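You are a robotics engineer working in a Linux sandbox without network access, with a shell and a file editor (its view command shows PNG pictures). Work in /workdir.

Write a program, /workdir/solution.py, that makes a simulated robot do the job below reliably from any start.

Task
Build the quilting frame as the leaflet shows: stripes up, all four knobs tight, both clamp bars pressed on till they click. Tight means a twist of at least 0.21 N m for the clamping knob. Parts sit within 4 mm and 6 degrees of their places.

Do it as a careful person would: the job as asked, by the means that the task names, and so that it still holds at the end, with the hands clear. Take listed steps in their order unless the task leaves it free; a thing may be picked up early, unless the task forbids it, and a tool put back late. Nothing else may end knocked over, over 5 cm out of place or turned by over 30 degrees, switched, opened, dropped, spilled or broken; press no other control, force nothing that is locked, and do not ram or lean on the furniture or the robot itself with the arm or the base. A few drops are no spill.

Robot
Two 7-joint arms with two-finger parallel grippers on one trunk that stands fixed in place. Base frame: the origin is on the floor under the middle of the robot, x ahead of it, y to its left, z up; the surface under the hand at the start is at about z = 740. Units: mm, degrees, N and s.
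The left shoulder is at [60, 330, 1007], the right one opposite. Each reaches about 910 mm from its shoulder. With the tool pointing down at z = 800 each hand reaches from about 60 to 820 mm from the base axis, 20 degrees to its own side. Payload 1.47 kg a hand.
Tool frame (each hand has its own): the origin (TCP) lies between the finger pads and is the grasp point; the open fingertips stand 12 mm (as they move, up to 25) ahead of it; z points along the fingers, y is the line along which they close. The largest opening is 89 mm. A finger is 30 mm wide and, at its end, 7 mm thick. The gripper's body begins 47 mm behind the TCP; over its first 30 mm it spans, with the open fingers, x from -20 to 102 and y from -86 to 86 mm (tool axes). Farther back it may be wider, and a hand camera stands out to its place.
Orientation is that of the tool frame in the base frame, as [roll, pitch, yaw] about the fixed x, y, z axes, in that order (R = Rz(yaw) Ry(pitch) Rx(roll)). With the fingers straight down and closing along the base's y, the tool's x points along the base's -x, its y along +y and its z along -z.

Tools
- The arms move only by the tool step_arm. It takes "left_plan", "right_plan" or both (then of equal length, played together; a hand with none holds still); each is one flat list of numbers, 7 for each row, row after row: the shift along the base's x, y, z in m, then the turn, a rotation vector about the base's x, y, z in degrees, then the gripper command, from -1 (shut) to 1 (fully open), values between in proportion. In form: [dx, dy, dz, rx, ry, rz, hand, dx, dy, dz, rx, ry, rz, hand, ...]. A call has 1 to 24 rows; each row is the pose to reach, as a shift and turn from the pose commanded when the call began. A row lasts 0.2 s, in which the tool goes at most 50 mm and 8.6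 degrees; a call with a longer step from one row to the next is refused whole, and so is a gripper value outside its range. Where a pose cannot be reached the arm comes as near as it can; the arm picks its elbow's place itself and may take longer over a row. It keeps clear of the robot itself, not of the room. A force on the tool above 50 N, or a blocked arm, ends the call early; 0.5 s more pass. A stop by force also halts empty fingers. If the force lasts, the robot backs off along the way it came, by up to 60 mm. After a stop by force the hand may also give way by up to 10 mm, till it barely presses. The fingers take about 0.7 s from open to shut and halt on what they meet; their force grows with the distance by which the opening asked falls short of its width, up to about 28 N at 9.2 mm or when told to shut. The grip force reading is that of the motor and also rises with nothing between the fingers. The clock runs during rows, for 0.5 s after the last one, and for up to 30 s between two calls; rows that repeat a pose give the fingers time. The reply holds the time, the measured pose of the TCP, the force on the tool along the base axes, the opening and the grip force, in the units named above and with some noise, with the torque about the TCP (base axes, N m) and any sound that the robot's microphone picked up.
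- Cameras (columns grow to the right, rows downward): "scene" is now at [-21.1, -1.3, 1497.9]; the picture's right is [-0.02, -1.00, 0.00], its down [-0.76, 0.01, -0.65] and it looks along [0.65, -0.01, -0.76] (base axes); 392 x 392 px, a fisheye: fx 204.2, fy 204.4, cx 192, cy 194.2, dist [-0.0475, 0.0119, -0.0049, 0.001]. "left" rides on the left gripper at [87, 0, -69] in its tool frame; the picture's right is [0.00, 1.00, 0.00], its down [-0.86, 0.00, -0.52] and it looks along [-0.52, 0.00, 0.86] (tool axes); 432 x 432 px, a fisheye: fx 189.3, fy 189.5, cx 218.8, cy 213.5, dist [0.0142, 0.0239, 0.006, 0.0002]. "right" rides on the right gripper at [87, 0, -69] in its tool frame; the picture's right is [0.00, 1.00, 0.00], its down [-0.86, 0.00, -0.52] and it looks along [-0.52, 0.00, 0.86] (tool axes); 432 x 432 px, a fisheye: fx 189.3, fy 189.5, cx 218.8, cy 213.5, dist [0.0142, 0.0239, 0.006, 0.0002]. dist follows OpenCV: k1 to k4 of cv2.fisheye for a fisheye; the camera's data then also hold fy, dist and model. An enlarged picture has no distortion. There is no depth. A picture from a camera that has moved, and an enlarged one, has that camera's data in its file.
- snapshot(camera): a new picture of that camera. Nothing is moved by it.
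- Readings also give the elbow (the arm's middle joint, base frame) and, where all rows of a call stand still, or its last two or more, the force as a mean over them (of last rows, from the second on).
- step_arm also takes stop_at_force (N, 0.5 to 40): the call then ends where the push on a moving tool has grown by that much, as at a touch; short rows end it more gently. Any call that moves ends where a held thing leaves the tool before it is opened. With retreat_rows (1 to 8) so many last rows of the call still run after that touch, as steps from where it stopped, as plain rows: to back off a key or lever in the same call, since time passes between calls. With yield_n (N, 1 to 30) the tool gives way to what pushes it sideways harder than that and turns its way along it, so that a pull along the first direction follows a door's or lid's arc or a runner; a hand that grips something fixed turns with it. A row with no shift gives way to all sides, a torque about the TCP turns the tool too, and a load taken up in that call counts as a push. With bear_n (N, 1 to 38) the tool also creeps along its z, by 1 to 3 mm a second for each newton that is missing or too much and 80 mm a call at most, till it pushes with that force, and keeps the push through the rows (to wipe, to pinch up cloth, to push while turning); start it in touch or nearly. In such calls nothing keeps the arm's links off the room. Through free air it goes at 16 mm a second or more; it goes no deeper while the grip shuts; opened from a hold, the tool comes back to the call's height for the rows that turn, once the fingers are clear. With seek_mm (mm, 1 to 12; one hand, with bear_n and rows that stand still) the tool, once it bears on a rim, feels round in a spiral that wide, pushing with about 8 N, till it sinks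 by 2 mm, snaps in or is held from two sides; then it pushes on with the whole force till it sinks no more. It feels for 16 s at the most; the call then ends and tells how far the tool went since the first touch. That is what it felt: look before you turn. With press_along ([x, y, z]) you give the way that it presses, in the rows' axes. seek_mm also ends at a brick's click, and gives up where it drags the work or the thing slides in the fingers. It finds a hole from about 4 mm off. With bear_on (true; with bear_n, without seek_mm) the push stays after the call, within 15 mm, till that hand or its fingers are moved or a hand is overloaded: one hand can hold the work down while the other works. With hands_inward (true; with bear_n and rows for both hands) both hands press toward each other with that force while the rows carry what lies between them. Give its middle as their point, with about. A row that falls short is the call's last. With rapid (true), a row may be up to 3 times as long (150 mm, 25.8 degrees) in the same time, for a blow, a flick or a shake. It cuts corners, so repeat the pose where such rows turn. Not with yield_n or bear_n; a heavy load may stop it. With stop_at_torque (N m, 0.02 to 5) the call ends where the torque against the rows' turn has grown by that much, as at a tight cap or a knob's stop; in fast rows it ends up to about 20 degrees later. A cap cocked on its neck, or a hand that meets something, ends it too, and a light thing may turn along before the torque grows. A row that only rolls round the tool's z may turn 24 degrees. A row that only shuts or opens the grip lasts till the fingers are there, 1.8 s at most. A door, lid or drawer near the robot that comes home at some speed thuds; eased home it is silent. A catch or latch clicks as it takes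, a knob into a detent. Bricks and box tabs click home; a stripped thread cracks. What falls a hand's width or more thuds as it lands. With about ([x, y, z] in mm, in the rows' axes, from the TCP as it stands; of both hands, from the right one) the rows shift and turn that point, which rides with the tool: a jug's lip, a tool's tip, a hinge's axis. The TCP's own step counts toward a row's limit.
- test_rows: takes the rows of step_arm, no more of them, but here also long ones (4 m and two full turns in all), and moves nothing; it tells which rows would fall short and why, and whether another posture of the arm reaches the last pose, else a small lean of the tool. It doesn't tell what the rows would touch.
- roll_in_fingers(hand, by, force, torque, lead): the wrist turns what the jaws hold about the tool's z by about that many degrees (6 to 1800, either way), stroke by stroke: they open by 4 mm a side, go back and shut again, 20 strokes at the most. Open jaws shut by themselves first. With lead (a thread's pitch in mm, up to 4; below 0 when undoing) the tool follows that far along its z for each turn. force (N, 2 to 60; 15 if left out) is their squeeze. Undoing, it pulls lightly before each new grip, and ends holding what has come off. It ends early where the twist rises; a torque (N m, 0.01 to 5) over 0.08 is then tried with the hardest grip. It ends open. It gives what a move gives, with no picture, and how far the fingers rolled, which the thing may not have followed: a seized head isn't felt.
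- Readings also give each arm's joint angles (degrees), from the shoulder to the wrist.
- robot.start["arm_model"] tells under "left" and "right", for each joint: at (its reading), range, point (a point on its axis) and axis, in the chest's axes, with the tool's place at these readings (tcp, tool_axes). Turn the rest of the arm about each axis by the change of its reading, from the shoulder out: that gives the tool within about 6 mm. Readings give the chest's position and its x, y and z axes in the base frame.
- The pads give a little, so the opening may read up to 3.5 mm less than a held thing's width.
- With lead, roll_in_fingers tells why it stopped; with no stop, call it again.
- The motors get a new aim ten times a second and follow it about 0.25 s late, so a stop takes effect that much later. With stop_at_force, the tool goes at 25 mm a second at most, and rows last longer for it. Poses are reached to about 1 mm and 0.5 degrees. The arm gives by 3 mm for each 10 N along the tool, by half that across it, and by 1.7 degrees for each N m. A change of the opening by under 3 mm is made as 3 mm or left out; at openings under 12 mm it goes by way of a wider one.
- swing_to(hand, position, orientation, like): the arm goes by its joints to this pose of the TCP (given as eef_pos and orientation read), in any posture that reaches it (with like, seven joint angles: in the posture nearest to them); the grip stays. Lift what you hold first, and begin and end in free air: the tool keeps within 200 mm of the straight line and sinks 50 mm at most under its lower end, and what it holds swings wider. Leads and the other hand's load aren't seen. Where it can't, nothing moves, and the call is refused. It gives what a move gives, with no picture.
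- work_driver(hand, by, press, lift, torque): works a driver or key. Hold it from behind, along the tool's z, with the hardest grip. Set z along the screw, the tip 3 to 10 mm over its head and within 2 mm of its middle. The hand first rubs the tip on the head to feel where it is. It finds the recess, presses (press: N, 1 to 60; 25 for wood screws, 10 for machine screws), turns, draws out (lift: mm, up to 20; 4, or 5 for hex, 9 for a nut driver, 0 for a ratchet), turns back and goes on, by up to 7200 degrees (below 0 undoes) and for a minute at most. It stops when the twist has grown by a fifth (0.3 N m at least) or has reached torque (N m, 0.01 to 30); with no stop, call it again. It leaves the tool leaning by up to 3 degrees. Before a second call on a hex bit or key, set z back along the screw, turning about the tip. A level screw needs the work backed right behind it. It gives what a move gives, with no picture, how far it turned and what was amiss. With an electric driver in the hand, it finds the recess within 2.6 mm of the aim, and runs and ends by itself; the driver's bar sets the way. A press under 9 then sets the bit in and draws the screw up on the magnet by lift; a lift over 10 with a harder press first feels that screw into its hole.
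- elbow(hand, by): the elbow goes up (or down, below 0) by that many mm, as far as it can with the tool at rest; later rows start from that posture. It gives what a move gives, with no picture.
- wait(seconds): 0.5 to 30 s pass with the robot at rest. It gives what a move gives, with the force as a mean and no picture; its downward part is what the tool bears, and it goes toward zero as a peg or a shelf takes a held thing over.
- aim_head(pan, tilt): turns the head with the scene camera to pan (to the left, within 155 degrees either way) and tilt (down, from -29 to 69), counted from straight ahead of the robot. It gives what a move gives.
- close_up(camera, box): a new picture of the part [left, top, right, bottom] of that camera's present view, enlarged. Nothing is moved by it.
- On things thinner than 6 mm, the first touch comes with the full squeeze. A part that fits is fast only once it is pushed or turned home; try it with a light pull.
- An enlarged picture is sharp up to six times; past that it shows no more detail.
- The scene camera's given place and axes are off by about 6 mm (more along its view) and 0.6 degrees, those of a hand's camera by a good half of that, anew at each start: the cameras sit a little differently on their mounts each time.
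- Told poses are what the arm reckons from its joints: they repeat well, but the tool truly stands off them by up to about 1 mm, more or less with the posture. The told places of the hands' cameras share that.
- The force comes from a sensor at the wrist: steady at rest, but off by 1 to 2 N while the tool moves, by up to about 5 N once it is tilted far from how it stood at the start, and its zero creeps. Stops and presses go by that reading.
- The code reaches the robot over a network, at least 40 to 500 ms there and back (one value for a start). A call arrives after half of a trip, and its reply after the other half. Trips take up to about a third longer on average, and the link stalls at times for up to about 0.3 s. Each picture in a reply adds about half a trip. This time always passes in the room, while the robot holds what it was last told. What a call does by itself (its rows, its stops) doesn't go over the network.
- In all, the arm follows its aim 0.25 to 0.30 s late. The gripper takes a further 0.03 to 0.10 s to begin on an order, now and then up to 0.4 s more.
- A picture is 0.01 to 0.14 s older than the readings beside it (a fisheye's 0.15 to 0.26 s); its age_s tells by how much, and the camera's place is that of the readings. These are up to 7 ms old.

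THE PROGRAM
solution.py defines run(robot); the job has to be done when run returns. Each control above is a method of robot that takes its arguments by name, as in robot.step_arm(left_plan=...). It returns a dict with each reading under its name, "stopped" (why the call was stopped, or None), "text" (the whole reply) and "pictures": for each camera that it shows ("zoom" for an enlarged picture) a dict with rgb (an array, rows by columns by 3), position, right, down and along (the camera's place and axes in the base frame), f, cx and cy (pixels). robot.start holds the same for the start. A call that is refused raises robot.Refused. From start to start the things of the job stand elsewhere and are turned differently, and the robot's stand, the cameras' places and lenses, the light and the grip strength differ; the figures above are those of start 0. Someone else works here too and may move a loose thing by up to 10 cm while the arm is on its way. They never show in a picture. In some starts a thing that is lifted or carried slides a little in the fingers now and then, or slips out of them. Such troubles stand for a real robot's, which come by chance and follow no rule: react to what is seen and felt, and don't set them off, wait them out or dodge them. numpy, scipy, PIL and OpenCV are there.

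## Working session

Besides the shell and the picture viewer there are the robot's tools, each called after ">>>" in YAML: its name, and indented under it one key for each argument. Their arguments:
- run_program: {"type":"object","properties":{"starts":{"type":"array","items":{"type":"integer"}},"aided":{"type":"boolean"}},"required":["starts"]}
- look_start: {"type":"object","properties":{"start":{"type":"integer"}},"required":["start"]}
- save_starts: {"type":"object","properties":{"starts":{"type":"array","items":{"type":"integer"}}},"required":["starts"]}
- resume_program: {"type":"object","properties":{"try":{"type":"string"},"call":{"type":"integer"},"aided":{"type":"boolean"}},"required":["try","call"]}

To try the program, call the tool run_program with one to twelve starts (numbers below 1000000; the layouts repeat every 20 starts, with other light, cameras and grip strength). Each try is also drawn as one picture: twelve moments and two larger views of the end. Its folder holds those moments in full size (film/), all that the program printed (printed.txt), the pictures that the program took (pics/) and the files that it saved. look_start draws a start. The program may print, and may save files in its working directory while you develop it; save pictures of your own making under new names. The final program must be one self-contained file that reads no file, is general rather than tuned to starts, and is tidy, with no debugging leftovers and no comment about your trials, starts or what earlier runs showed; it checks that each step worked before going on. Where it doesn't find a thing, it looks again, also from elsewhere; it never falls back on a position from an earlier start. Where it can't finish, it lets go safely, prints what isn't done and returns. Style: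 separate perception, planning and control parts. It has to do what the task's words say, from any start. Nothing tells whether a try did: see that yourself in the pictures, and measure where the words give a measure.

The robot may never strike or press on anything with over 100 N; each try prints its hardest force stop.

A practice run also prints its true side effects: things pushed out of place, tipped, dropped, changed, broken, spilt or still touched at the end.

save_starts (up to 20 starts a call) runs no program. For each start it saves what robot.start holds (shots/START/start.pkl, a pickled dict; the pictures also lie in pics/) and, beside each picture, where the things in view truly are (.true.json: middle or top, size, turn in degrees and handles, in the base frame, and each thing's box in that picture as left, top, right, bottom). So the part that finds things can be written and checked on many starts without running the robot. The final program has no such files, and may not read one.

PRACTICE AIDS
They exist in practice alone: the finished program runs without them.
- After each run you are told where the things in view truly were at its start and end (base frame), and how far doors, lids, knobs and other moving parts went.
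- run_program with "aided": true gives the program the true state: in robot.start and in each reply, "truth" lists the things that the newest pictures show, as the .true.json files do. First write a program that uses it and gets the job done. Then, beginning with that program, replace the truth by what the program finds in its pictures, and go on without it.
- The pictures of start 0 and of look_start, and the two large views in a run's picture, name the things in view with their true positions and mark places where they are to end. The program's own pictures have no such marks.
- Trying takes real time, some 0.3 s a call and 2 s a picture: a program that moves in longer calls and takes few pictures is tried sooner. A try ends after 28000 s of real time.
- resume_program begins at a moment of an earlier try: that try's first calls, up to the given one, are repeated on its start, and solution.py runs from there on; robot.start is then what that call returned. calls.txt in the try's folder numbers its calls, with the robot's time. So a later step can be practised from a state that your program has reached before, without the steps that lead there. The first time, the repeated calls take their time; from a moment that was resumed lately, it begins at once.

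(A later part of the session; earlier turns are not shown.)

```bash
cd /workdir && cat src/b_perception.py
```

```text
# ======================================================================================
# Perception: fitting the models to pictures
# ======================================================================================

RANDOM = np.random.default_rng(0)
DIRECTIONS = 8                      # edge directions told apart
LEVELS = 5                          # sizes of the evidence maps, each half of the one before
UNKNOWN = 0.3                       # evidence where the picture shows nothing of the table
MAT_COLOUR = np.array([0, 0.36, 0.26], np.float32)
NUDGES = motion(np.r_[np.zeros((1, 6)), 0.01 * np.eye(6)])
ON_FLAT = np.array([1, 1, 0.02, 0, 0, 1])       # the freedom of a thing that lies flat


def ramp(value, low, high):
    return np.clip((value - low) / (high - low), 0, 1)


def smoothed(rgb):
    return cv2.GaussianBlur(rgb.astype(np.float32), (0, 0), 0.7) + 12


def opposed(rgb):
    """Brightness, warmth (red against blue) and magenta (red and blue against green) of each pixel."""
    red, green, blue = rgb.transpose(2, 0, 1)
    return np.dstack([(red + green + blue) / 3, red - blue, (red + blue) / 2 - green])


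def colour_cast(rgb):
    """The camera's colour cast, judged by the mat; None where too little of it is in view."""
    colours = opposed(np.log(smoothed(rgb))).reshape(-1, 3)
    mat = colours[(colours[:, 2] > 0.17) & (colours[:, 1] > 0.1)]
    return (np.median(mat, 0) - MAT_COLOUR) * np.float32([0, 1, 1]) if len(mat) > 0.03 * len(colours) else None


def paint_maps(colours, hole_pixels):
    """How much each pixel looks like each paint."""
    bright, warm, magenta = colours.transpose(2, 0, 1)
    violet = magenta - 0.7 * warm
    size = int(hole_pixels) | 1
    dent = cv2.morphologyEx(bright, cv2.MORPH_BLACKHAT, np.ones((size, size), np.uint8))
    timber = ramp(warm, 0.08, 0.2) * ramp(magenta, 0.13, 0.06)
    neutral = ramp(abs(magenta), 0.13, 0.07)
    return [timber * ramp(magenta, 0.06, -0.02), timber * ramp(magenta, -0.08, -0.03),
            ramp(magenta, 0.1, 0.18) * ramp(violet, 0.2, 0.1), ramp(magenta, 0.1, 0.2) * ramp(violet, 0.09, 0.2),
            ramp(-magenta - 0.5 * warm, 0.1, 0.3) * ramp(magenta, -0.05, -0.13), neutral * ramp(warm, 0.1, -0.03),
            neutral * ramp(warm, 0.25, 0.12) * ramp(warm, -0.45, -0.3), ramp(dent, 0.12, 0.4)]


def edge_maps(image):
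    """How strong an edge runs through each pixel in each direction."""
    dx, dy = (cv2.Sobel(image, cv2.CV_32F, *order, scale=1 / 8) for order in ((1, 0), (0, 1)))
    xx, yy, xy = (dx * dx).sum(2), (dy * dy).sum(2), (dx * dy).sum(2)
    strength = np.sqrt(xx + yy)
    crest = ramp(strength / (cv2.dilate(strength, np.ones((3, 3))) + 1e-6), 0.5, 0.85)
    strength, across = ramp(strength, 0.012, 0.06) * crest, np.arctan2(2 * xy, xx - yy)
    return [strength * ramp(-np.cos(across - 2 * np.pi * k / DIRECTIONS), 0.55, 0.9) for k in range(DIRECTIONS)]


def blocked(eye, points, solids, margin):
    """Which points lie behind one of the solids, each grown by the margin, as seen from the eye."""
    rays = points - eye
    result = np.zeros(len(points), bool)
    for planes in solids:
        height, rate = planes[:, :3] @ eye + planes[:, 3] - margin, rays @ planes[:, :3].T
        meet = -height / np.where(abs(rate) < 1e-9, 1e-9, rate)
        result |= np.where(rate <= -1e-9, meet, 0).max(1) < np.where(rate > -1e-9, meet, 1).min(1).clip(max=1)
    return result


def camera_pose(picture):
    return pose_from(picture["position"], [picture[name] for name in ("right", "down", "along")])


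def fisheye_pixels(picture, rays):
    """Where rays, given in the camera's axes, fall in a fisheye picture."""
    radius = np.maximum(length(rays[..., :2]), 1e-9)
    angle = np.arctan2(radius, rays[..., 2])
    scale = angle * np.polyval(np.r_[picture["dist"][::-1], 1], np.minimum(angle, 1.5) ** 2) / radius
    return rays[..., :2] * scale[..., None] * [picture["f"], picture["fy"]] + [picture["cx"], picture["cy"]]


class View:
    """A pinhole picture with maps of its edges and paints."""

    def __init__(self, rgb, cast, camera, focal, centre, distance, hand=(), shown=True):
        self.camera, self.eye, self.focal, self.centre = camera, camera[:3, 3], focal, np.array(centre)
        self.hand = list(hand)
        colours, linear = opposed(np.log(smoothed(rgb))) - cast, opposed(smoothed(rgb))
        self.image = linear * np.float32([1, 1, 2]) / cv2.GaussianBlur(linear[..., 0], (0, 0), 12)[..., None]
        self.size = np.array(colours.shape[1::-1])
        coarse = self.rays(np.stack(np.meshgrid(*(np.arange(2, n, 4) for n in self.size)), -1))
        covered = blocked(self.eye, self.eye + 500 * coarse.reshape(-1, 3), self.hand, 1.0).reshape(coarse.shape[:2])
        self.shown = (cv2.resize(covered.astype(np.uint8), tuple(self.size)) == 0) & shown
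        maps = np.dstack(edge_maps(self.image) + paint_maps(colours, 30 * focal / distance))
        maps[~self.shown] = UNKNOWN
        maps[[0, -1]] = maps[:, [0, -1]] = UNKNOWN
        self.maps = [(255 * maps).astype(np.uint8)]
        for _ in range(1, LEVELS):
            self.maps.append(cv2.pyrDown(cv2.dilate(self.maps[-1], np.ones((3, 3)))))

    @classmethod
    def overhead(cls, picture, camera, cast, middle, hand=(), pixels=640, mm=1.4):
        """A fisheye picture redrawn as if it were taken straight down, around a point of the table."""
        eye = camera[:3, 3]
        level, height = placed(turn(X, 180), eye), eye[2] - MAT_TOP
        centre = pixels / 2 - (middle[:2] - eye[:2]) * [1, -1] / mm
        u, v = np.meshgrid(np.arange(pixels) - centre[0], np.arange(pixels) - centre[1])
        source = fisheye_pixels(picture, np.dstack([u, -v, np.full(u.shape, -height / mm)]) @ camera[:3, :3])
        rgb = cv2.remap(picture["rgb"], source.astype(np.float32), None, cv2.INTER_CUBIC)
        side = len(picture["rgb"])
        shown = length(source - side / 2) < 0.48 * side
        return cls(rgb, cast, level, height / mm, centre, height, hand, shown)

    def rays(self, pixels):
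        flat = (pixels - self.centre) / self.focal
        return unit(np.concatenate([flat, np.ones_like(flat[..., :1])], -1)) @ self.camera[:3, :3].T

    def project(self, points):
        local = (points - self.eye) @ self.camera[:3, :3]
        return local[..., :2] * (self.focal / np.maximum(local[..., 2:], 1)) + self.centre

    def scale(self, point):
        """Pixels for each mm at that point."""
        return self.focal / max((point - self.eye) @ self.camera[:3, 2], 30)

    def sees(self, points):
        pixels = self.project(points)
        inside = ((pixels > 3) & (pixels < self.size - 4)).all(-1)
        u, v = np.clip(pixels, 0, self.size - 1).astype(int).T
        return inside & self.shown[v, u]

    def evidence(self, pixels, channel, level):
        maps = self.maps[level]
        cell = np.clip(pixels / 2 ** level + 0.5, 0, np.array(maps.shape[1::-1]) - 1).astype(np.int32)
        return maps[cell[..., 1], cell[..., 0], channel] / np.float32(255)

    def visible(self, shape, pose, others=()):
        """The shape cut down to the samples that this view shows."""
        def exposed(points):
            world = carry(pose, points)
            hidden = blocked(eye, points, shape.solids, -0.4) | blocked(self.eye, world, others, -0.4)
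            return self.sees(world) & ~hidden

        eye = carry(inverse(pose), self.eye)
        edges = shape.edges[outlined(shape.edges, eye)]
        skin = (unit(eye - shape.skin[:, 0]) * shape.skin[:, 1]).sum(1) > 0.15
        skin[skin] = exposed(shape.skin[skin, 0])
        return Shape(rounded(edges[exposed(edges[:, 0])], eye), shape.skin[skin], shape.paint[skin], shape.solids)


def outlined(edges, eye):
    """Which edge samples show as a line from the eye (or eyes): outlines, and creases seen squarely."""
    sight = unit(eye[..., None, :] - edges[:, 0])
    first, second = (sight * edges[:, 2]).sum(-1), (sight * edges[:, 3]).sum(-1)
    bend = (edges[:, 2] * edges[:, 3]).sum(1)
    return (first * second < 0) | (np.minimum(first, second) > 0.2) & ((bend < 0.5) | (bend > 0.9999))


def rounded(edges, eye):
    """The edge samples moved to where their rounding shows them from the eye."""
    point, tangent, first, second, inward = edges.transpose(1, 0, 2)
    outward, aside = unit(first + second), unit(np.cross(eye - point, tangent))
    aside *= np.sign((aside * outward).sum(1, keepdims=True))
    crease = ((eye - point) * first).sum(1) * ((eye - point) * second).sum(1) > 0
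    point = point + inward + length(inward)[:, None] / np.sqrt(2) * np.where(crease[:, None], outward, aside)
    return np.stack([point, tangent, first, second, 0 * inward], 1)


def pixels_at(view, poses, points):
    return view.project(points @ poses[:, :3, :3].transpose(0, 2, 1) + poses[:, None, :3, 3])


def eyes_at(view, poses):
    return ((view.eye - poses[:, None, :3, 3]) @ poses[:, :3, :3])[:, 0]


def paint_score(view, shape, poses, level):
    """For each pose, how well the paints in the picture agree with the shape, from 0 to 1."""
    facing = eyes_at(view, poses) @ shape.skin[:, 1].T > (shape.skin[:, 0] * shape.skin[:, 1]).sum(1)
    weight = facing / np.bincount(shape.paint, minlength=len(PAINTS))[shape.paint] ** 0.75
    seen = view.evidence(pixels_at(view, poses, shape.skin[:, 0]), DIRECTIONS + shape.paint, level)
    return ((seen * weight).sum(1) + 0.1 * UNKNOWN) / (weight.sum(1) + 0.1)


def edge_score(view, shape, poses, level, weight):
    """For each pose, how much of the shape's edges the picture shows, from 0 to 1."""
    pixels = pixels_at(view, poses, shape.edges[:, 0])
    tangent = pixels_at(view, poses, shape.edges[:, 0] + shape.edges[:, 1]) - pixels
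    direction = np.rint(np.arctan2(tangent[..., 1], tangent[..., 0]) * DIRECTIONS / np.pi).astype(int) % DIRECTIONS
    return ((view.evidence(pixels, direction, level) * weight).sum(1) + 3 * UNKNOWN) / (weight.sum(-1) + 3)


def thinned(shape, edges, each_paint):
    """The shape with at most so many edge samples, and so many skin samples of each paint."""
    def some(indices, count):
        return RANDOM.permutation(indices)[:count]

    skin = np.concatenate([some(np.flatnonzero(shape.paint == paint), each_paint) for paint in PAINTS])
    return Shape(some(shape.edges, edges), shape.skin[skin], shape.paint[skin], shape.solids)


def climb(views, shape, pose, spread, others=()):
    """A random search, from wide to narrow, for the pose near this one that the views support best."""
    reach = spread[:3].max()
    for index in range(int(np.clip(np.log(reach / 0.4) / np.log(1.3), 3, 16))):
        if index % 3 == 0:
            shown = [thinned(view.visible(shape, pose, others), 110, 16) for view in views]
            moves = [(pixels_at(view, pose @ NUDGES, part.edges[:, 0]) / view.scale(pose[:3, 3])).reshape(7, -1)
                     for view, part in zip(views, shown)]
            slopes = np.concatenate([move[1:] - move[0] for move in moves], 1) / 0.01
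            stiffness = slopes @ slopes.T / max(slopes.shape[1], 1)
        scatter = inverse(np.diag(1 / np.maximum(spread, 1e-3) ** 2) + stiffness / reach ** 2)
        steps = RANDOM.normal(size=(190, 6)) @ np.linalg.cholesky(scatter).T
        steps[:41] = np.outer(np.linspace(-4, 4, 41), spread * [1, 0, 0, 0, 0, 0])
        poses, total = pose @ motion(steps), 0
        for view, part in zip(views, shown):
            level = int(np.clip(np.log2(reach * view.scale(pose[:3, 3]) / 1.2), 0, LEVELS - 1))
            total += 2 * edge_score(view, part, poses, level, np.ones(len(part.edges)))
            total += paint_score(view, part, poses, max(level - 1, 0))
        slide = steps[np.argmax(total[:41] - 1e-3 * abs(np.arange(-20, 21)))]
        step = steps[41 + np.argsort(total[41:])[-6:]].mean(0)
        pose, reach = pose @ motion(slide if abs(slide[0]) > 2 * reach else step), reach / 1.3
    return pose


def find_edges(view, edges, pose, window):
    """For each edge sample the picture's edge within the window: pixel, normal, pixels per mm and strength."""
    points, tangents = carry(pose, edges[:, 0]), edges[:, 1] @ pose[:3, :3].T
    pixels = view.project(points)
    tangent = unit(view.project(points + 0.1 * tangents) - pixels)
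    normal = tangent[:, ::-1] * [-1, 1]
    aside = unit(np.cross(view.eye - points, tangents))
    scale = 10 * abs(((view.project(points + 0.1 * aside) - pixels) * normal).sum(1))
    window = np.maximum(window * scale, 1.2)[:, None]
    half = int(min(2 * window.max(), 40)) + 2
    offsets = np.arange(-half, half + 1.0)
    grid = (pixels[:, None, None] + offsets[:, None, None] * normal[:, None, None]
            + np.array([-1.5, 0, 1.5])[:, None] * tangent[:, None, None]).reshape(len(edges), -1, 2)
    profile = cv2.remap(view.image, grid.astype(np.float32), None, cv2.INTER_LINEAR, borderMode=cv2.BORDER_REPLICATE)
    profile = profile.reshape(len(edges), -1, 3, 3).mean(2)
    slope = length(profile[:, 2:] - profile[:, :-2]) / 2
    before, here, after, offsets = slope[:, :-2], slope[:, 1:-1], slope[:, 2:], offsets[2:-2]
    merit = np.sqrt(np.minimum(here, 0.15)) * (here >= after) * (here > before) * np.exp(-0.5 * (offsets / window) ** 2)
    best = np.arange(len(edges)), merit.argmax(1)
    exact = 0.5 * (before[best] - after[best]) / np.minimum(before[best] - 2 * here[best] + after[best], -1e-6)
    found = pixels + (offsets[best[1]] + np.clip(exact, -0.5, 0.5))[:, None] * normal
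    return found, normal, scale, ramp(here[best], 0.012, 0.06) * (merit[best] > 0)


def refine(views, shape, pose, spread, others=(), expected=None):
    """The pose that lays the shape's edges on those of the pictures, held near the expected one by the spread."""
    expected = pose if expected is None else expected
    for window in (2.0, 1.4, 1.0, 0.7, 0.5):
        shown = [(view, view.visible(shape, pose, others).edges) for view in views]
        matches = [(view, edges[:, 0], find_edges(view, edges, pose, window)) for view, edges in shown if len(edges)]
        for _ in range(3):
            matrix = np.diag(1 / np.maximum(spread, 1e-3) ** 2)
            pull = -matrix @ step_of(inverse(expected) @ pose)
            for view, points, (found, normal, scale, strength) in matches:
                misses = ((pixels_at(view, pose @ NUDGES, points) - found) * normal).sum(-1) / scale
                slopes, noise = (misses[1:] - misses[0]) / 0.01, np.hypot(0.6, 1.0 / scale)
                weight = strength / noise ** 2 / (1 + (misses[0] / np.maximum(0.5 * window, 0.5 / scale)) ** 2)
                matrix += slopes * weight @ slopes.T
                pull -= slopes * weight @ misses[0]
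            pose = pose @ motion(np.linalg.solve(matrix, pull))
    return pose


def edge_hits(view, edges, pose):
    """For each edge sample, how well the picture shows an edge just there, from 0 to 1."""
    found, _, scale, strength = find_edges(view, edges, pose, 0.5)
    miss = length(found - view.project(carry(pose, edges[:, 0])))
    return np.sqrt(strength) * ramp(miss / np.maximum(0.5 * scale, 0.8), 2, 1)


def support(views, shape, pose, others=()):
    """How well the views bear a pose out, from 0 to 1, and the weight of the evidence for it."""
    hits, paints = [np.zeros(0)], []
    for view in views:
        part = view.visible(shape, pose, others)
        if len(part.edges):
            hits.append(edge_hits(view, part.edges, pose))
            paints.append(paint_score(view, part, pose[None], 0)[0])
    hits = np.concatenate(hits)
    if len(hits) < 15:
        return 0.0, -np.inf
    paint = np.mean(paints)
    return float(hits.mean() * ramp(paint, 0.1, 0.65)), float((hits - 0.5).sum() + len(hits) * (paint - 0.8) / 2)


def best_fit(views, shape, starts, spread, others=()):
    """The best pose found from any of the starts, and its support."""
    fits = []
    for start in starts:
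        pose = refine(views, shape, climb(views, shape, start, spread, others), spread, others)
        fits.append((pose, *support(views, shape, pose, others)))
    return max(fits, key=lambda fit: fit[2])[:2]


def spreads(mm, degrees):
    return np.repeat([mm, degrees], 3).astype(float)


def lying(kind, lay, yaw, floor):
    """The pose of a thing that lies in that way on a floor, over the origin."""
    pose = turn(Z, yaw) @ turn(Y, lay[1]) @ turn(X, lay[0])
    return placed(pose, [0, 0, floor - carry(pose, kind.shape.points)[:, 2].min()])


def sweep(view, kind, lay, floor, spots, others):
    """The best few poses of a thing that lies in one way, out of all headings and spots."""
    def rough_score(part, poses, weight):
        return edge_score(view, part, poses, level, weight) * paint_score(view, part, poses, level - 1)

    pose, shape = lying(kind, lay, 0, floor), kind.shape
    above = carry(inverse(pose), [0, 0, 1e6])
    edges, skin = (~blocked(above, part[:, 0], shape.solids, -0.4) for part in (shape.edges, shape.skin))
    shape = Shape(shape.edges[edges], shape.skin[skin], shape.paint[skin], shape.solids)
    few, many = thinned(shape, 0, 10), thinned(shape, 160, 24)
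    few.edges = RANDOM.permutation(shape.edges[outlined(shape.edges, above)])[:24]
    radius = length(carry(placed(pose, 0), shape.points)[:, :2]).max()
    level = 2 if radius < 200 else 3
    spots = np.c_[spots, np.full(len(spots), pose[2, 3])]
    spots = spots[view.sees(spots)]
    paints = set(shape.paint) - {DARK}
    spots = spots[np.max([view.evidence(view.project(spots), DIRECTIONS + paint, 2) for paint in paints], 0) > 0.5]
    spots = spots[~blocked(view.eye, spots + 8 * Z, others, -3)]
    trials, pace = [], min(np.degrees(2.5 * 2 ** level / radius), 30)
    for yaw in np.arange(0, (360 if any(lay) else kind.symmetry) + 1e-3, pace):
        poses = placed(np.tile(turn(Z, yaw) @ pose, (len(spots), 1, 1)), spots)
        trials.append(poses[np.argsort(rough_score(few, poses, np.ones(len(few.edges))))[-80:]])
    poses = np.concatenate(trials)
    scores = np.concatenate([rough_score(many, chunk, outlined(many.edges, eyes_at(view, chunk)))
                             for chunk in np.array_split(poses, 6)])
    best = []
    for index in np.argsort(-scores)[:600]:
        if all(length(poses[index, :3, 3] - other[:3, 3]) > 14 for other, _ in best):
            best.append((poses[index], scores[index]))
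    return best


def search(views, kind, spots, floors, lays, known):
    """Things of one kind that wide views show at these spots, apart from known things; the likeliest first."""
    others, shape, found = solids_of(known), kind.shape, []
    spread = spreads(5, 10) * ([1, 1, 0.3, 0.4, 0.4, 1] if kind in PARTS else ON_FLAT)
    for view in views:
        starts = [start for lay in lays for floor in floors for start in sweep(view, kind, lay, floor, spots, others)]
        for start, _ in sorted(starts, key=lambda start: -start[1])[:2 * kind.count + 2 * len(lays)]:
            pose, score = best_fit([view], shape, [start], spread, others)
            if carry(pose, shape.points)[:, 2].min() > TABLE_TOP - 7:
                found.append(Thing(kind, pose, score * trust(view, shape, pose, others)))
    found = distinct(found, known)[:2 * kind.count + 2]
    for thing in found:
        weights = np.array([trust(view, shape, thing.pose, others) ** 4 for view in views])
        scores = [best_fit([view], shape, [thing.pose], spread * 0.6, others)[1] if weight > 0.05 else 0
                  for view, weight in zip(views, weights)]
        thing.score = (thing.score + weights @ scores) / (1 + weights.sum())
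    return distinct(found, known)


def trust(view, shape, pose, others):
    """How good a look a view gives at a thing: whole and from above is best."""
    points = carry(pose, shape.edges[outlined(shape.edges, carry(inverse(pose), view.eye)), 0])
    shown = np.mean(view.sees(points) & ~blocked(view.eye, points, others, -1))
    return ramp(shown, 0.1, 0.9) * ramp(angle_between(view.eye - pose[:3, 3], Z), 100, 35)


def distinct(things, known):
    kept = []
    for thing in sorted(things, key=lambda thing: -thing.score):
        if not any(overlap(thing, other) for other in kept + list(known)):
            kept.append(thing)
    return kept


def solids_of(things):
    return [planes for thing in things for planes in thing.shape.solids]


def overlap(first, second):
    """Whether two things would take up much the same room."""
    points = first.shape.points
    inside = np.min([depth(planes, points) for planes in second.shape.solids], 0)
    return np.mean(inside < 5) > 0.3 if first.kind is second.kind else np.mean(inside < -3) > 0.08


def find_mat(views):
    """The mat, from the rectangle around the maroon that overhead views show."""
    points = []
    for view in views:
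        maroon = cv2.erode(view.maps[0][..., DIRECTIONS + MAROON], np.ones((7, 7))) > 200
        rays = view.rays(np.argwhere(maroon)[::5, ::-1])
        steep = rays[:, 2] < -0.55
        points.append((view.eye + rays[steep] * ((MAT_TOP - view.eye[2]) / rays[steep, 2:]))[:, :2])
    points = np.concatenate(points).astype(np.float32)
    if len(points) < 1000:
        return None
    middle, size, angle = cv2.minAreaRect(points)
    yaw = wrap(2 * (angle + 90 * (size[0] > size[1]))) / 2
    return Thing(MAT, shift(*middle, MAT_TOP) @ turn(Z, yaw), 1.0)


def find_leaflet(views, mat, known):
    """The leaflet, which stands somewhere behind the mat."""
    starts = [mat.pose @ shift(x, y, TABLE_TOP - MAT_TOP) for x in (190, 230) for y in range(-160, 161, 80)]
    return Thing(LEAFLET, *best_fit(views, LEAFLET.shape, starts, np.array([20, 35, 0, 0, 0, 5]), solids_of(known)))


def attitudes(kind):
    """Turns of a part after which it may look much the same from afar."""
    if kind is KNOB:
        return [turn(Z, yaw) @ turn(X, roll) for roll, count in ((0, 1), (55, 5), (110, 6), (180, 1))
                for yaw in np.arange(count) * 360 / count]
    if kind is LEG:
        return [turn(Z, yaw) for yaw in (0, 30, 60)]
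    return [turn(X, roll) for roll in {BAR: range(0, 360, 45), LONG_RAIL: (0, 180)}.get(kind, (0,))]


def peg_evidence(views, pose, others):
    """How much speaks for a clamp bar's pegs being where this pose puts them; zero where they are hidden."""
    total = 0.0
    for view in views:
        pegs = view.visible(Shape(BAR_PEGS.edges, BAR_PEGS.skin, BAR_PEGS.paint, BAR.shape.solids), pose, others)
        if len(pegs.edges):
            total += (edge_hits(view, pegs.edges, pose) + paint_score(view, pegs, pose[None], 0) - 0.4).sum()
    return total


def pin_down(views, thing, mm, others=()):
    """The thing's pose from close views, when it is known to within about so many mm."""
    shape, starts = thing.kind.shape, [thing.pose @ attitude for attitude in attitudes(thing.kind)]
    pose, _ = best_fit(views, shape, starts * (1 + (len(starts) < 3)), spreads(mm, 15), others)
    if thing.kind is BAR:
        pose = max(pose, pose @ turn(X, 180), key=lambda pose: peg_evidence(views, pose, others))
    return Thing(thing.kind, *best_fit(views, shape, [pose, pose], spreads(2.5, 6), others))


def calibrate(views, base):
    """The correction to a hand camera's told pose that makes its views of the base agree, and the base."""
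    corners = np.array([[x, y, 11] for x in (-72, 72) for y in (-115, 115)], float)
    seen = []
    for view in views:
        pose, score = best_fit([view], BASE.shape, [base.pose] * 4, np.array([8, 8, 8, 0.5, 0.5, 1.5]))
        if score > 0.72:
            seen.append((view.camera, carry(inverse(view.camera) @ pose, corners)))

    def base_pose(values):
        return base.pose @ motion([values[6], values[7], 0, 0, 0, values[8]])

    def misses(values):
        wanted = carry(base_pose(values), corners)
        errors = [carry(camera @ motion(values[:6]), points) - wanted for camera, points in seen]
        return np.r_[np.ravel(errors) / 0.5, values[:6] / spreads(4, 0.4)]

    if len(seen) < 3:
        return None
    fit = least_squares(misses, np.zeros(9), loss="soft_l1")
    return (motion(fit.x[:6]), base_pose(fit.x)) if abs(fit.fun).mean() < 1.5 else None


def tiles(pixels, pad, side, widest):
    """One or two square boxes of a picture that cover these pixels."""
    longer = pixels[:, np.ptp(pixels, axis=0).argmax()]
    first = longer <= (longer.min() + longer.max()) / 2
    for group in [pixels[first], pixels[~first]] if np.ptp(longer) > widest else [pixels]:
        half = np.clip(np.ptp(group, axis=0).max() / 2 + pad, 36, 130)
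        middle = np.clip((group.min(0) + group.max(0)) / 2, half, side - 1 - half)
        yield [int(value) for value in (*(middle - half), *(middle + half))]


def levelled(pose):
    return placed(turn_onto(pose[:3, 2], Z) @ pose, pose[:3, 3])


def displacement(shape, first, second):
    """How far the farthest point of a shape moves from one pose to another."""
    return length(carry(first, shape.points) - carry(second, shape.points)).max()


def fit_resting(views, thing, others):
    """The exact pose of a loose part; one that is nearly level on the mat or the table is taken to be so."""
    shape = thing.kind.shape
    pose = refine(views, shape, thing.pose, spreads(1.5, 2), others)
    if thing.kind.two_sided and pose[2, 2] < 0:
        pose = pose @ turn(X, 180)
    level = levelled(pose)
    bottom = carry(level, shape.points)[:, 2].min()
    for floor in (MAT_TOP, TABLE_TOP):
        if displacement(shape, pose, level) < 2.5 and abs(bottom - floor) < 3.5:
            return refine(views, shape, shift(0, 0, floor - bottom) @ level, np.array([2, 2, 0.2, 0.1, 0.1, 3]), others)
    return pose


def fit_held(views, tool, load, others):
    """The pose in the tool frame of a part in the fingers, which may have slid or turned, and its support."""
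    pads = shift(0, 0, 18)
    shape, start = load.kind.shape.at(inverse(pads) @ load.pose), tool @ pads
    pose = refine(views, shape, start, np.array([1.5, 1.0, 0.3, 1.0, 2.0, 1.0]), others)
    score, evidence = support(views, shape, pose, others)
    is_long = load.kind.symmetry == 180
    rolls = (0, 0) + (0, -25, 25, -50, 50) * (load.kind is BAR) + (-65, 65, -90, 90) * (is_long and score < 0.5)
    slides = (6, 12, 18) * (load.kind is LEG and score < 0.88)
    starts = [start @ turn(X, roll) for roll in rolls] + [start @ shift(0, 0, mm) for mm in slides]
    other, other_score = best_fit(views, shape, starts, np.array([12 if is_long else 3, 1, 3, 8, 8, 2]), others)
    if support(views, shape, other, others)[1] > evidence + 8:
        pose, score = other, other_score
    return inverse(tool) @ pose @ inverse(pads) @ load.pose, score


def fit_frame(views, shape, pose, mm, others):
    """The pose of something that stands level at a known height, and its support."""
    found, score = best_fit(views, shape, [pose] * 2, spreads(mm, mm / 3) * ON_FLAT, others)
    return placed(levelled(found), [*found[:2, 3], pose[2, 3]]), score
```

```bash
cd /workdir && sed -n 1,400p src/d_control.py
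```

```text
# ======================================================================================
# Control: the arms and the job
# ======================================================================================

ROWS_PER_CALL = 24
THREAD_PITCH = 1.25
TIGHT = 0.33                        # N m; the task asks for 0.21, and the reading is noisy
CAUGHT = 0.1                        # N m; a knob that is not on its thread turns back with far less
SEATED = 3.5                        # how far above its seat a part may seem to be
SETBACKS_PER_STEP = 12
MOVES_PER_STEP = 16
SURE = 0.62                         # the support from which a fit is believed
AIMS = [(0, 0), (0, 0), (1.3, 0), (-1.3, 0), (0, 1.3), (0, -1.3), (2.6, 0), (-2.6, 0),
        (1.6, 2), (-1.6, -2), (1.6, -2), (-1.6, 2)]     # offsets along the tool's x and y, tried in turn
VIEWPOINTS = (110, 70, 0), (110, -50, -20), (0, 150, 70), (0, -110, -90)    # of the frame: back, aside and yaw


class Setback(Exception):
    """A step did not go as planned; it can be tried again after a new look."""


class Unreachable(Setback):
    """The arm has no way to a pose, and has not moved."""


class Arm:
    """One arm with its gripper and its camera."""

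    def __init__(self, robot, side, readings, clicks):
        self.robot, self.side, self.readings, self.clicks = robot, side, readings, clicks
        chest = pose_from(readings["chest position"], readings["chest axes"])
        self.linkage = Linkage(readings["arm_model"][side], chest)
        self.lens = readings["pictures"][side]
        self.mount, self.correction = inverse(self.pose) @ camera_pose(self.lens), np.eye(4)
        self.cast = colour_cast(self.lens["rgb"])
        self.aim = self.pose            # the pose that the arm is told, from which it strays a little at random
        self.asked = self.opening       # the opening that the gripper is told
        self.load = None                # the part in the fingers, its pose in the tool frame

    def reading(self, name):
        return np.array(self.readings[f"{self.side}_{name}"], float)

    @property
    def pose(self):
        pose = shift(*self.reading("eef_pos"))
        pose[:3, :3] = Rotation.from_euler("xyz", self.reading("orientation"), degrees=True).as_matrix()
        return pose

    @property
    def opening(self):
        return float(self.reading("opening"))

    @property
    def joints(self):
        return self.reading("joint angles")

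    @property
    def contorted(self):
        """Whether the elbow has drifted far from its plain place above the arm."""
        return abs(self.joints[[2, 4]]).max() > 25

    @property
    def twist(self):
        """The torque that resists a clockwise turn of the tool."""
        return -self.reading("wrist_torque") @ self.pose[:3, 2]

    @property
    def holds_something(self):
        return self.asked == 0 and self.opening > 6

    @property
    def body(self):
        opening, held = round(max(self.asked, self.opening)), self.load.shape if self.load else NOTHING
        return np.concatenate([hand_cloud(opening, opening), cloud(held.points, 3)])

    def rows(self, origin, path):
        rows = [np.r_[(pose - origin)[:3, 3] / 1000, step_of(pose @ inverse(origin))[3:],
                      min(2 * self.asked / WIDE_OPEN - 1, 1)] for pose in path]
        return {f"{self.side}_plan": np.ravel(rows).tolist()}

    def reaches(self, path):
        some = [path[index] for index in np.linspace(0, len(path) - 1, min(len(path), ROWS_PER_CALL)).astype(int)]
        try:
            return not some or "every row is in reach" in self.robot.test_rows(**self.rows(self.aim, some))["text"]
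        except self.robot.Refused:
            return False

    def follow(self, path, **options):
        """Moves along tool poses, one for each row; tells whether a stop that was asked for ended it."""
        path = [self.aim] + list(path)
        for first in range(0, len(path) - 1, ROWS_PER_CALL):
            reply = self.robot.step_arm(**self.rows(path[first], path[first + 1:][:ROWS_PER_CALL]), **options)
            self.readings.update(reply)
            told = path[min(first + ROWS_PER_CALL, len(path) - 1)]
            stray = step_of(inverse(told) @ self.pose)
            self.aim = self.pose if reply["stopped"] or length(stray) > 5 else told @ motion(0.25 * stray)
            self.clicks += [sound for sound in ("snap", "click") if sound in reply["text"]]
            if self.load and not self.holds_something:
                raise Setback(f"the {self.load.kind.name} has left the fingers")
            if reply["stopped"] and not options:
                raise Setback(reply["stopped"])
            if reply["stopped"]:
                return True
        return False

    def move(self, goal, mm=25.0):
        self.follow(straight(self.aim, goal, mm))

    def swing(self, goal, joint_angles):
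        """Goes by the joints to a pose, in the posture nearest to these angles."""
        orientation = Rotation.from_matrix(goal[:3, :3]).as_euler("xyz", degrees=True)
        reply = self.robot.swing_to(hand=self.side, position=goal[:3, 3].tolist(), orientation=orientation.tolist(),
                                    like=joint_angles.tolist())
        self.readings.update(reply)
        self.aim = self.pose
        if reply["stopped"]:
            raise Setback(reply["stopped"])

    def feel(self, goal, force):
        """Goes straight to the goal, slowly at the end; tells whether a touch stopped it."""
        start = self.aim
        way = (start - goal)[:3, 3]
        near = shift(*way * min(10 / max(length(way), 1e-6), 1)) @ goal
        return self.follow(straight(start, near, 5)[:-1] + straight(near, goal, 2), stop_at_force=force)

    def grip(self, opening):
        self.asked = opening
        self.follow([self.aim])

    def let_go(self, opening):
        """Opens the fingers; gives the part that they held, in the base frame."""
        part, self.load = Thing(self.load.kind, self.pose @ self.load.pose, 1.0), None
        self.grip(opening)
        return part

    def roll(self, angle, step=20.0, about=np.eye(4), **options):
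        """Turns about the z axis of a pose in the tool frame; clockwise it follows the thread down."""
        start, count = self.aim @ about, int(np.ceil(abs(angle) / step))
        path = [start @ motion([0, 0, max(part, 0) * THREAD_PITCH / 360, 0, 0, part]) @ inverse(about)
                for part in np.linspace(0, angle, count + 1)[1:]]
        return self.follow(path, **options)

    def room_to_roll(self, direction):
        """How far the wrist can turn clockwise (1) or the other way (-1)."""
        return max(WRIST_RANGE + direction * SIDES[self.side] * self.joints[-1], 0)

    def in_the_way(self, picture, with_load=True):
        """The solids of the hand that hide a part of a picture."""
        held = self.load.shape if self.load and with_load else NOTHING
        solids = hand_shape(round(self.opening)).solids[:8] + held.solids
        return [planes @ self.mount @ inverse(camera_pose(picture)) for planes in solids]

    def snapshot(self):
        picture = self.robot.snapshot(camera=self.side)["pictures"][self.side]
        self.cast = colour_cast(picture["rgb"]) if self.cast is None else self.cast
        return picture

    def overhead(self, picture):
        """A whole picture as a view of the table from straight above."""
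        camera = camera_pose(picture) @ self.correction
        return View.overhead(picture, camera, 0 if self.cast is None else self.cast,
                             camera[:3, 3] - 60 * unit(camera[:3, 1] * [1, 1, 0]), self.in_the_way(picture))

    def close_ups(self, points, pad=14, with_load=True, widest=170):
        """Enlarged views of these points."""
        rays = carry(inverse(self.pose @ self.mount @ self.correction), points)
        rays = rays[unit(rays)[:, 2] > 0.57]
        boxes = tiles(fisheye_pixels(self.lens, rays), pad, len(self.lens["rgb"]), widest) if len(rays) else []
        pictures = [self.robot.close_up(camera=self.side, box=box)["pictures"]["zoom"] for box in boxes]
        return [View(picture["rgb"], 0 if self.cast is None else self.cast, camera_pose(picture) @ self.correction,
                     picture["f"], (picture["cx"], picture["cy"]), length(rays).mean(),
                     self.in_the_way(picture, with_load)) for picture in pictures]


def table_spots(middle, reach):
    """A grid of places around a point."""
    return np.stack(np.meshgrid(*(np.arange(-half, half, 7.0) for half in reach)), -1).reshape(-1, 2) + middle[:2]


class Job:
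    """Builds the frame part by part, with one arm at a time."""

    def __init__(self, robot):
        readings = dict(robot.start)
        self.troubles = Setback, robot.Refused, ValueError      # the last comes from a fit with nothing to go by
        self.clicks = []                # those heard since the part in hand was picked up
        self.arms = {side: Arm(robot, side, readings, self.clicks) for side in SIDES}
        self.arm = self.arms["left"]
        self.scene = Scene(Thing(BASE, shift(500, 0, MAT_TOP + 11)))
        self.setbacks = Counter()       # for each part and arm
        self.last_seen = {}             # for each kind, where one went missing
        self.in_doubt = False           # whether the frame is to be looked over before the work goes on

    # ---- the steps of the leaflet ----

    def build(self):
        """Does the steps in their order, and looks at the result of each before going on."""
        steps = [partial(self.fit_all, PARTS[:count]) for count in range(1, len(PARTS) + 1)]
        return all(self.insist(step) for step in [self.survey] + steps)

    def insist(self, step):
        """Tries a step till it gets through, within a limit on setbacks; tells whether it did."""
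        for _ in range(SETBACKS_PER_STEP):
            try:
                step()
                return True
            except self.troubles as setback:
                print(f"Setback: {setback}.")
                self.free_the_hand()
        return False

    def fit_all(self, kinds):
        """Fits the parts of these kinds that are not in their places yet."""
        for _ in range(MOVES_PER_STEP):
            if self.in_doubt:
                self.inspect()
            due = [kind for kind in kinds if self.scene.open_slots(kind)]
            if not due:
                return
            self.advance(due[0])
            self.in_doubt = not self.scene.open_slots(due[0])
        raise Setback("the work makes no headway")

    def advance(self, kind):
        """Brings one part of a kind into its slot, or into a better position for that."""
        scene = self.scene
        if sum(part.kind is kind for part in scene.loose) < len(scene.open_slots(kind)):
            self.find_missing(kind)
        side, part, slot = next_task(scene, kind, self.setbacks)
        self.setbacks[part, side] += 1
        self.use(side)
        views = self.examine(part)
        if scene.slot_around(part):
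            slot = scene.slot_around(part)
        elif grasp := self.choose_grasp(part, slot):
            self.take(part, grasp, views)
            part, slot = self.deliver(slot)
        elif self.tries(part) > 1:
            return self.drag(part)
        else:
            raise Unreachable(f"the {side} hand has no way to take a {kind.name}")
        if slot:
            self.secure(part, slot)
            self.confirm(part, slot)

    def tries(self, part):
        return sum(self.setbacks[part, side] for side in SIDES)

    def inspect(self):
        """Looks the frame over; a part that isn't seen in its place counts as loose again."""
        scene, views, unseen = self.scene, [], self.scene.topmost()
        sides = sorted(SIDES, key=lambda side: side != self.arm.side)
        for side, (back, aside, yaw) in itertools.product(sides, VIEWPOINTS):
            if views and not unseen:
                break
            if side != self.arm.side:
                self.use(side)
            place = scene.base.position + [-back, SIDES[side] * aside, 260]
            if self.try_travel(camera_at(place, SIDES[side] * yaw), LOOKING_OPENING):
                views += self.arm.close_ups(carry(scene.base.pose, scene.frame().points), 10, widest=120)
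                if not self.locate_frame(views):
                    self.find_frame()
                    raise Setback("the frame is not where it was")
                unseen = [slot for slot in unseen if not self.sits(views, slot)]
        if not views:
            raise Unreachable("the frame can't be looked at")
        self.in_doubt = False
        for slot in unseen:
            print(f"A fitted {slot.kind.name} is not seen in its place.")
            slot.filled = False
            scene.loose.append(Thing(slot.kind, scene.seat(slot)))

    def finish(self):
        """Leaves both hands empty and clear of the work."""
        self.free_the_hand()
        for side in SIDES:
            try:
                self.park(side)
            except self.troubles as setback:
                print(f"The {side} arm is not parked: {setback}.")

    def free_the_hand(self):
        """After a setback: lays down what the hand holds and backs away from the work."""
        arm, self.in_doubt = self.arm, True
        try:
            if arm.load and arm.holds_something:
                arm.move(raised(arm.pose, 40))
                self.set_down(self.choose_release(None))
                return
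        except self.troubles:
            pass
        try:
            if arm.load:
                self.last_seen[arm.load.kind], arm.load = arm.pose[:3, 3], None
                if arm.holds_something:
                    arm.feel(raised(arm.pose, MAT_TOP + 25 - arm.pose[2, 3]), 3)
            if arm.holds_something:
                arm.grip(arm.opening + 12)
            if arm.pose[2, 3] < 950:
                arm.move(raised(backed(arm.pose, 25), 25))
        except self.troubles as setback:
            print(f"The hand could not back away: {setback}.")

    # ---- moving about ----

    def direct_way(self, stops, room, dip=0.0):
        """A path through these poses that the arm can follow from its present posture, or None."""
        arm = self.arm
        return way_through(arm.side, arm.linkage, arm.joints, arm.aim, stops, dip, arm.body, room, arm.reaches)

    def way(self, stops, room, dip=0.0):
        """A path through these poses, or None; if that is what it takes, the arm first goes to its plain posture."""
        arm, (start, angles) = self.arm, home(self.arm.side)
        path = self.direct_way(stops, room, dip)
        if path is None and abs(arm.joints - angles).max() > 5:
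            if way_through(arm.side, arm.linkage, angles, start, stops, dip, arm.body, room) is not None:
                self.withdraw(start, angles)
                return self.direct_way(stops, room, dip)
        return path

    def try_travel(self, goal, opening=None):
        """Goes to a pose, coming from above; tells whether there was a way."""
        arm, before = self.arm, self.arm.asked
        arm.asked = before if opening is None else opening
        path = self.way([goal], Room(self.scene))
        if path is None:
            arm.asked = before
            return False
        arm.follow(path)
        return True

    def travel(self, goal, opening=None):
        if not self.try_travel(goal, opening):
            raise Unreachable("a pose is out of reach")

    def withdraw(self, goal, angles):
        """Brings the hand high above the work and swings the arm from there to a plain stance."""
        arm, room, middle = self.arm, Room(self.scene), home(self.arm.side)[0]
        if arm.pose[2, 3] < 1040:
            ways = (self.direct_way([middle @ turn(Z, yaw)], room) for yaw in (0, 60, -60, 120, -120))
            arm.follow(next(filter(None, ways), straight(arm.aim, raised(arm.aim, 1020 - arm.aim[2, 3]))))
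        if arm.pose[2, 3] < 970:
            raise Unreachable(f"the {arm.side} arm has no way up")
        if arm.contorted and length((goal - middle)[:3, 3]) > 1:
            arm.swing(*home(arm.side))
        arm.swing(goal, angles)

    def use(self, side):
        """Puts one arm to work and parks the other."""
        for other in SIDES.keys() - {side}:
            self.park(other)
        self.arm = self.arms[side]
        if self.arm.contorted:
            self.withdraw(*home(side))

    def park(self, side):
        self.arm, (goal, angles) = self.arms[side], parking(self.scene, side)
        if length((self.arm.pose - goal)[:3, 3]) > 25 or self.arm.contorted:
            self.withdraw(goal, angles)

    # ---- looking ----

    def survey(self):
        """Finds the base, calibrates both cameras on it and then finds everything else."""
        scene, views = self.scene, []
        self.find_base()
        for side in SIDES:
            self.use(side)
            views += self.calibrate_camera()
        scene.mat = find_mat(views) or scene.mat
        spots = table_spots(scene.mat.position + 25 * X, (240, 560))
        for kind in (LONG_RAIL, LEG, SHORT_RAIL, KNOB, BAR):
            lays = kind.lays if kind in (KNOB, BAR) else kind.lays[:1]
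            found = search(views, kind, spots, [MAT_TOP - 2], lays, scene.things())
            scene.loose += [part for part in found[:kind.count] if part.score > 0.55]
        rests = search(views, REST, table_spots(scene.mat.position, (155, 430)), [MAT_TOP], REST.lays, scene.things())
        scene.props = [rest for rest in rests[:REST.count] if rest.score > 0.55]
        scene.props.append(find_leaflet(views, scene.mat, scene.things()))

    def find_base(self):
        """Finds the base in wide views; where they don't show it, the hands move for the next look."""
        scene, views = self.scene, [arm.overhead(arm.snapshot()) for arm in self.arms.values()]
        found = search(views, BASE, table_spots(np.array([500, 0]), (250, 450)), [MAT_TOP], BASE.lays, [])
        if not found or found[0].score < 0.45:
            for side, sign in SIDES.items():
                self.arm = self.arms[side]
                self.travel(tool_pose([RANDOM.uniform(330, 480), sign * RANDOM.uniform(130, 280), 1080], 0))
            raise Setback("the base is not in view")
        scene.base.pose = placed(levelled(found[0].pose), [*found[0].position[:2], MAT_TOP + 11])
        scene.mat.pose = placed(scene.base.pose, [*scene.base.position[:2], MAT_TOP])

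    def calibrate_camera(self):
        """Looks at the base from several sides to learn how the camera sits; gives wide views of this side."""
        arm, base, sign = self.arm, self.scene.base, SIDES[self.arm.side]
        close, wide, arm.correction = [], [], np.eye(4)
        for back, aside, height, yaw, roll in ((150, 130, 1040, 10, 0), (60, 10, 1040, 40, 0), (30, 170, 1010, 40, 30),
                                               (10, 40, 1040, 200, 0), (40, 250, 1040, 80, 0)):
            place = np.r_[base.position[:2] + [-back, sign * aside], height]
            if self.try_travel(camera_at(place, sign * yaw, -sign * roll * X), WIDE_OPEN):
```

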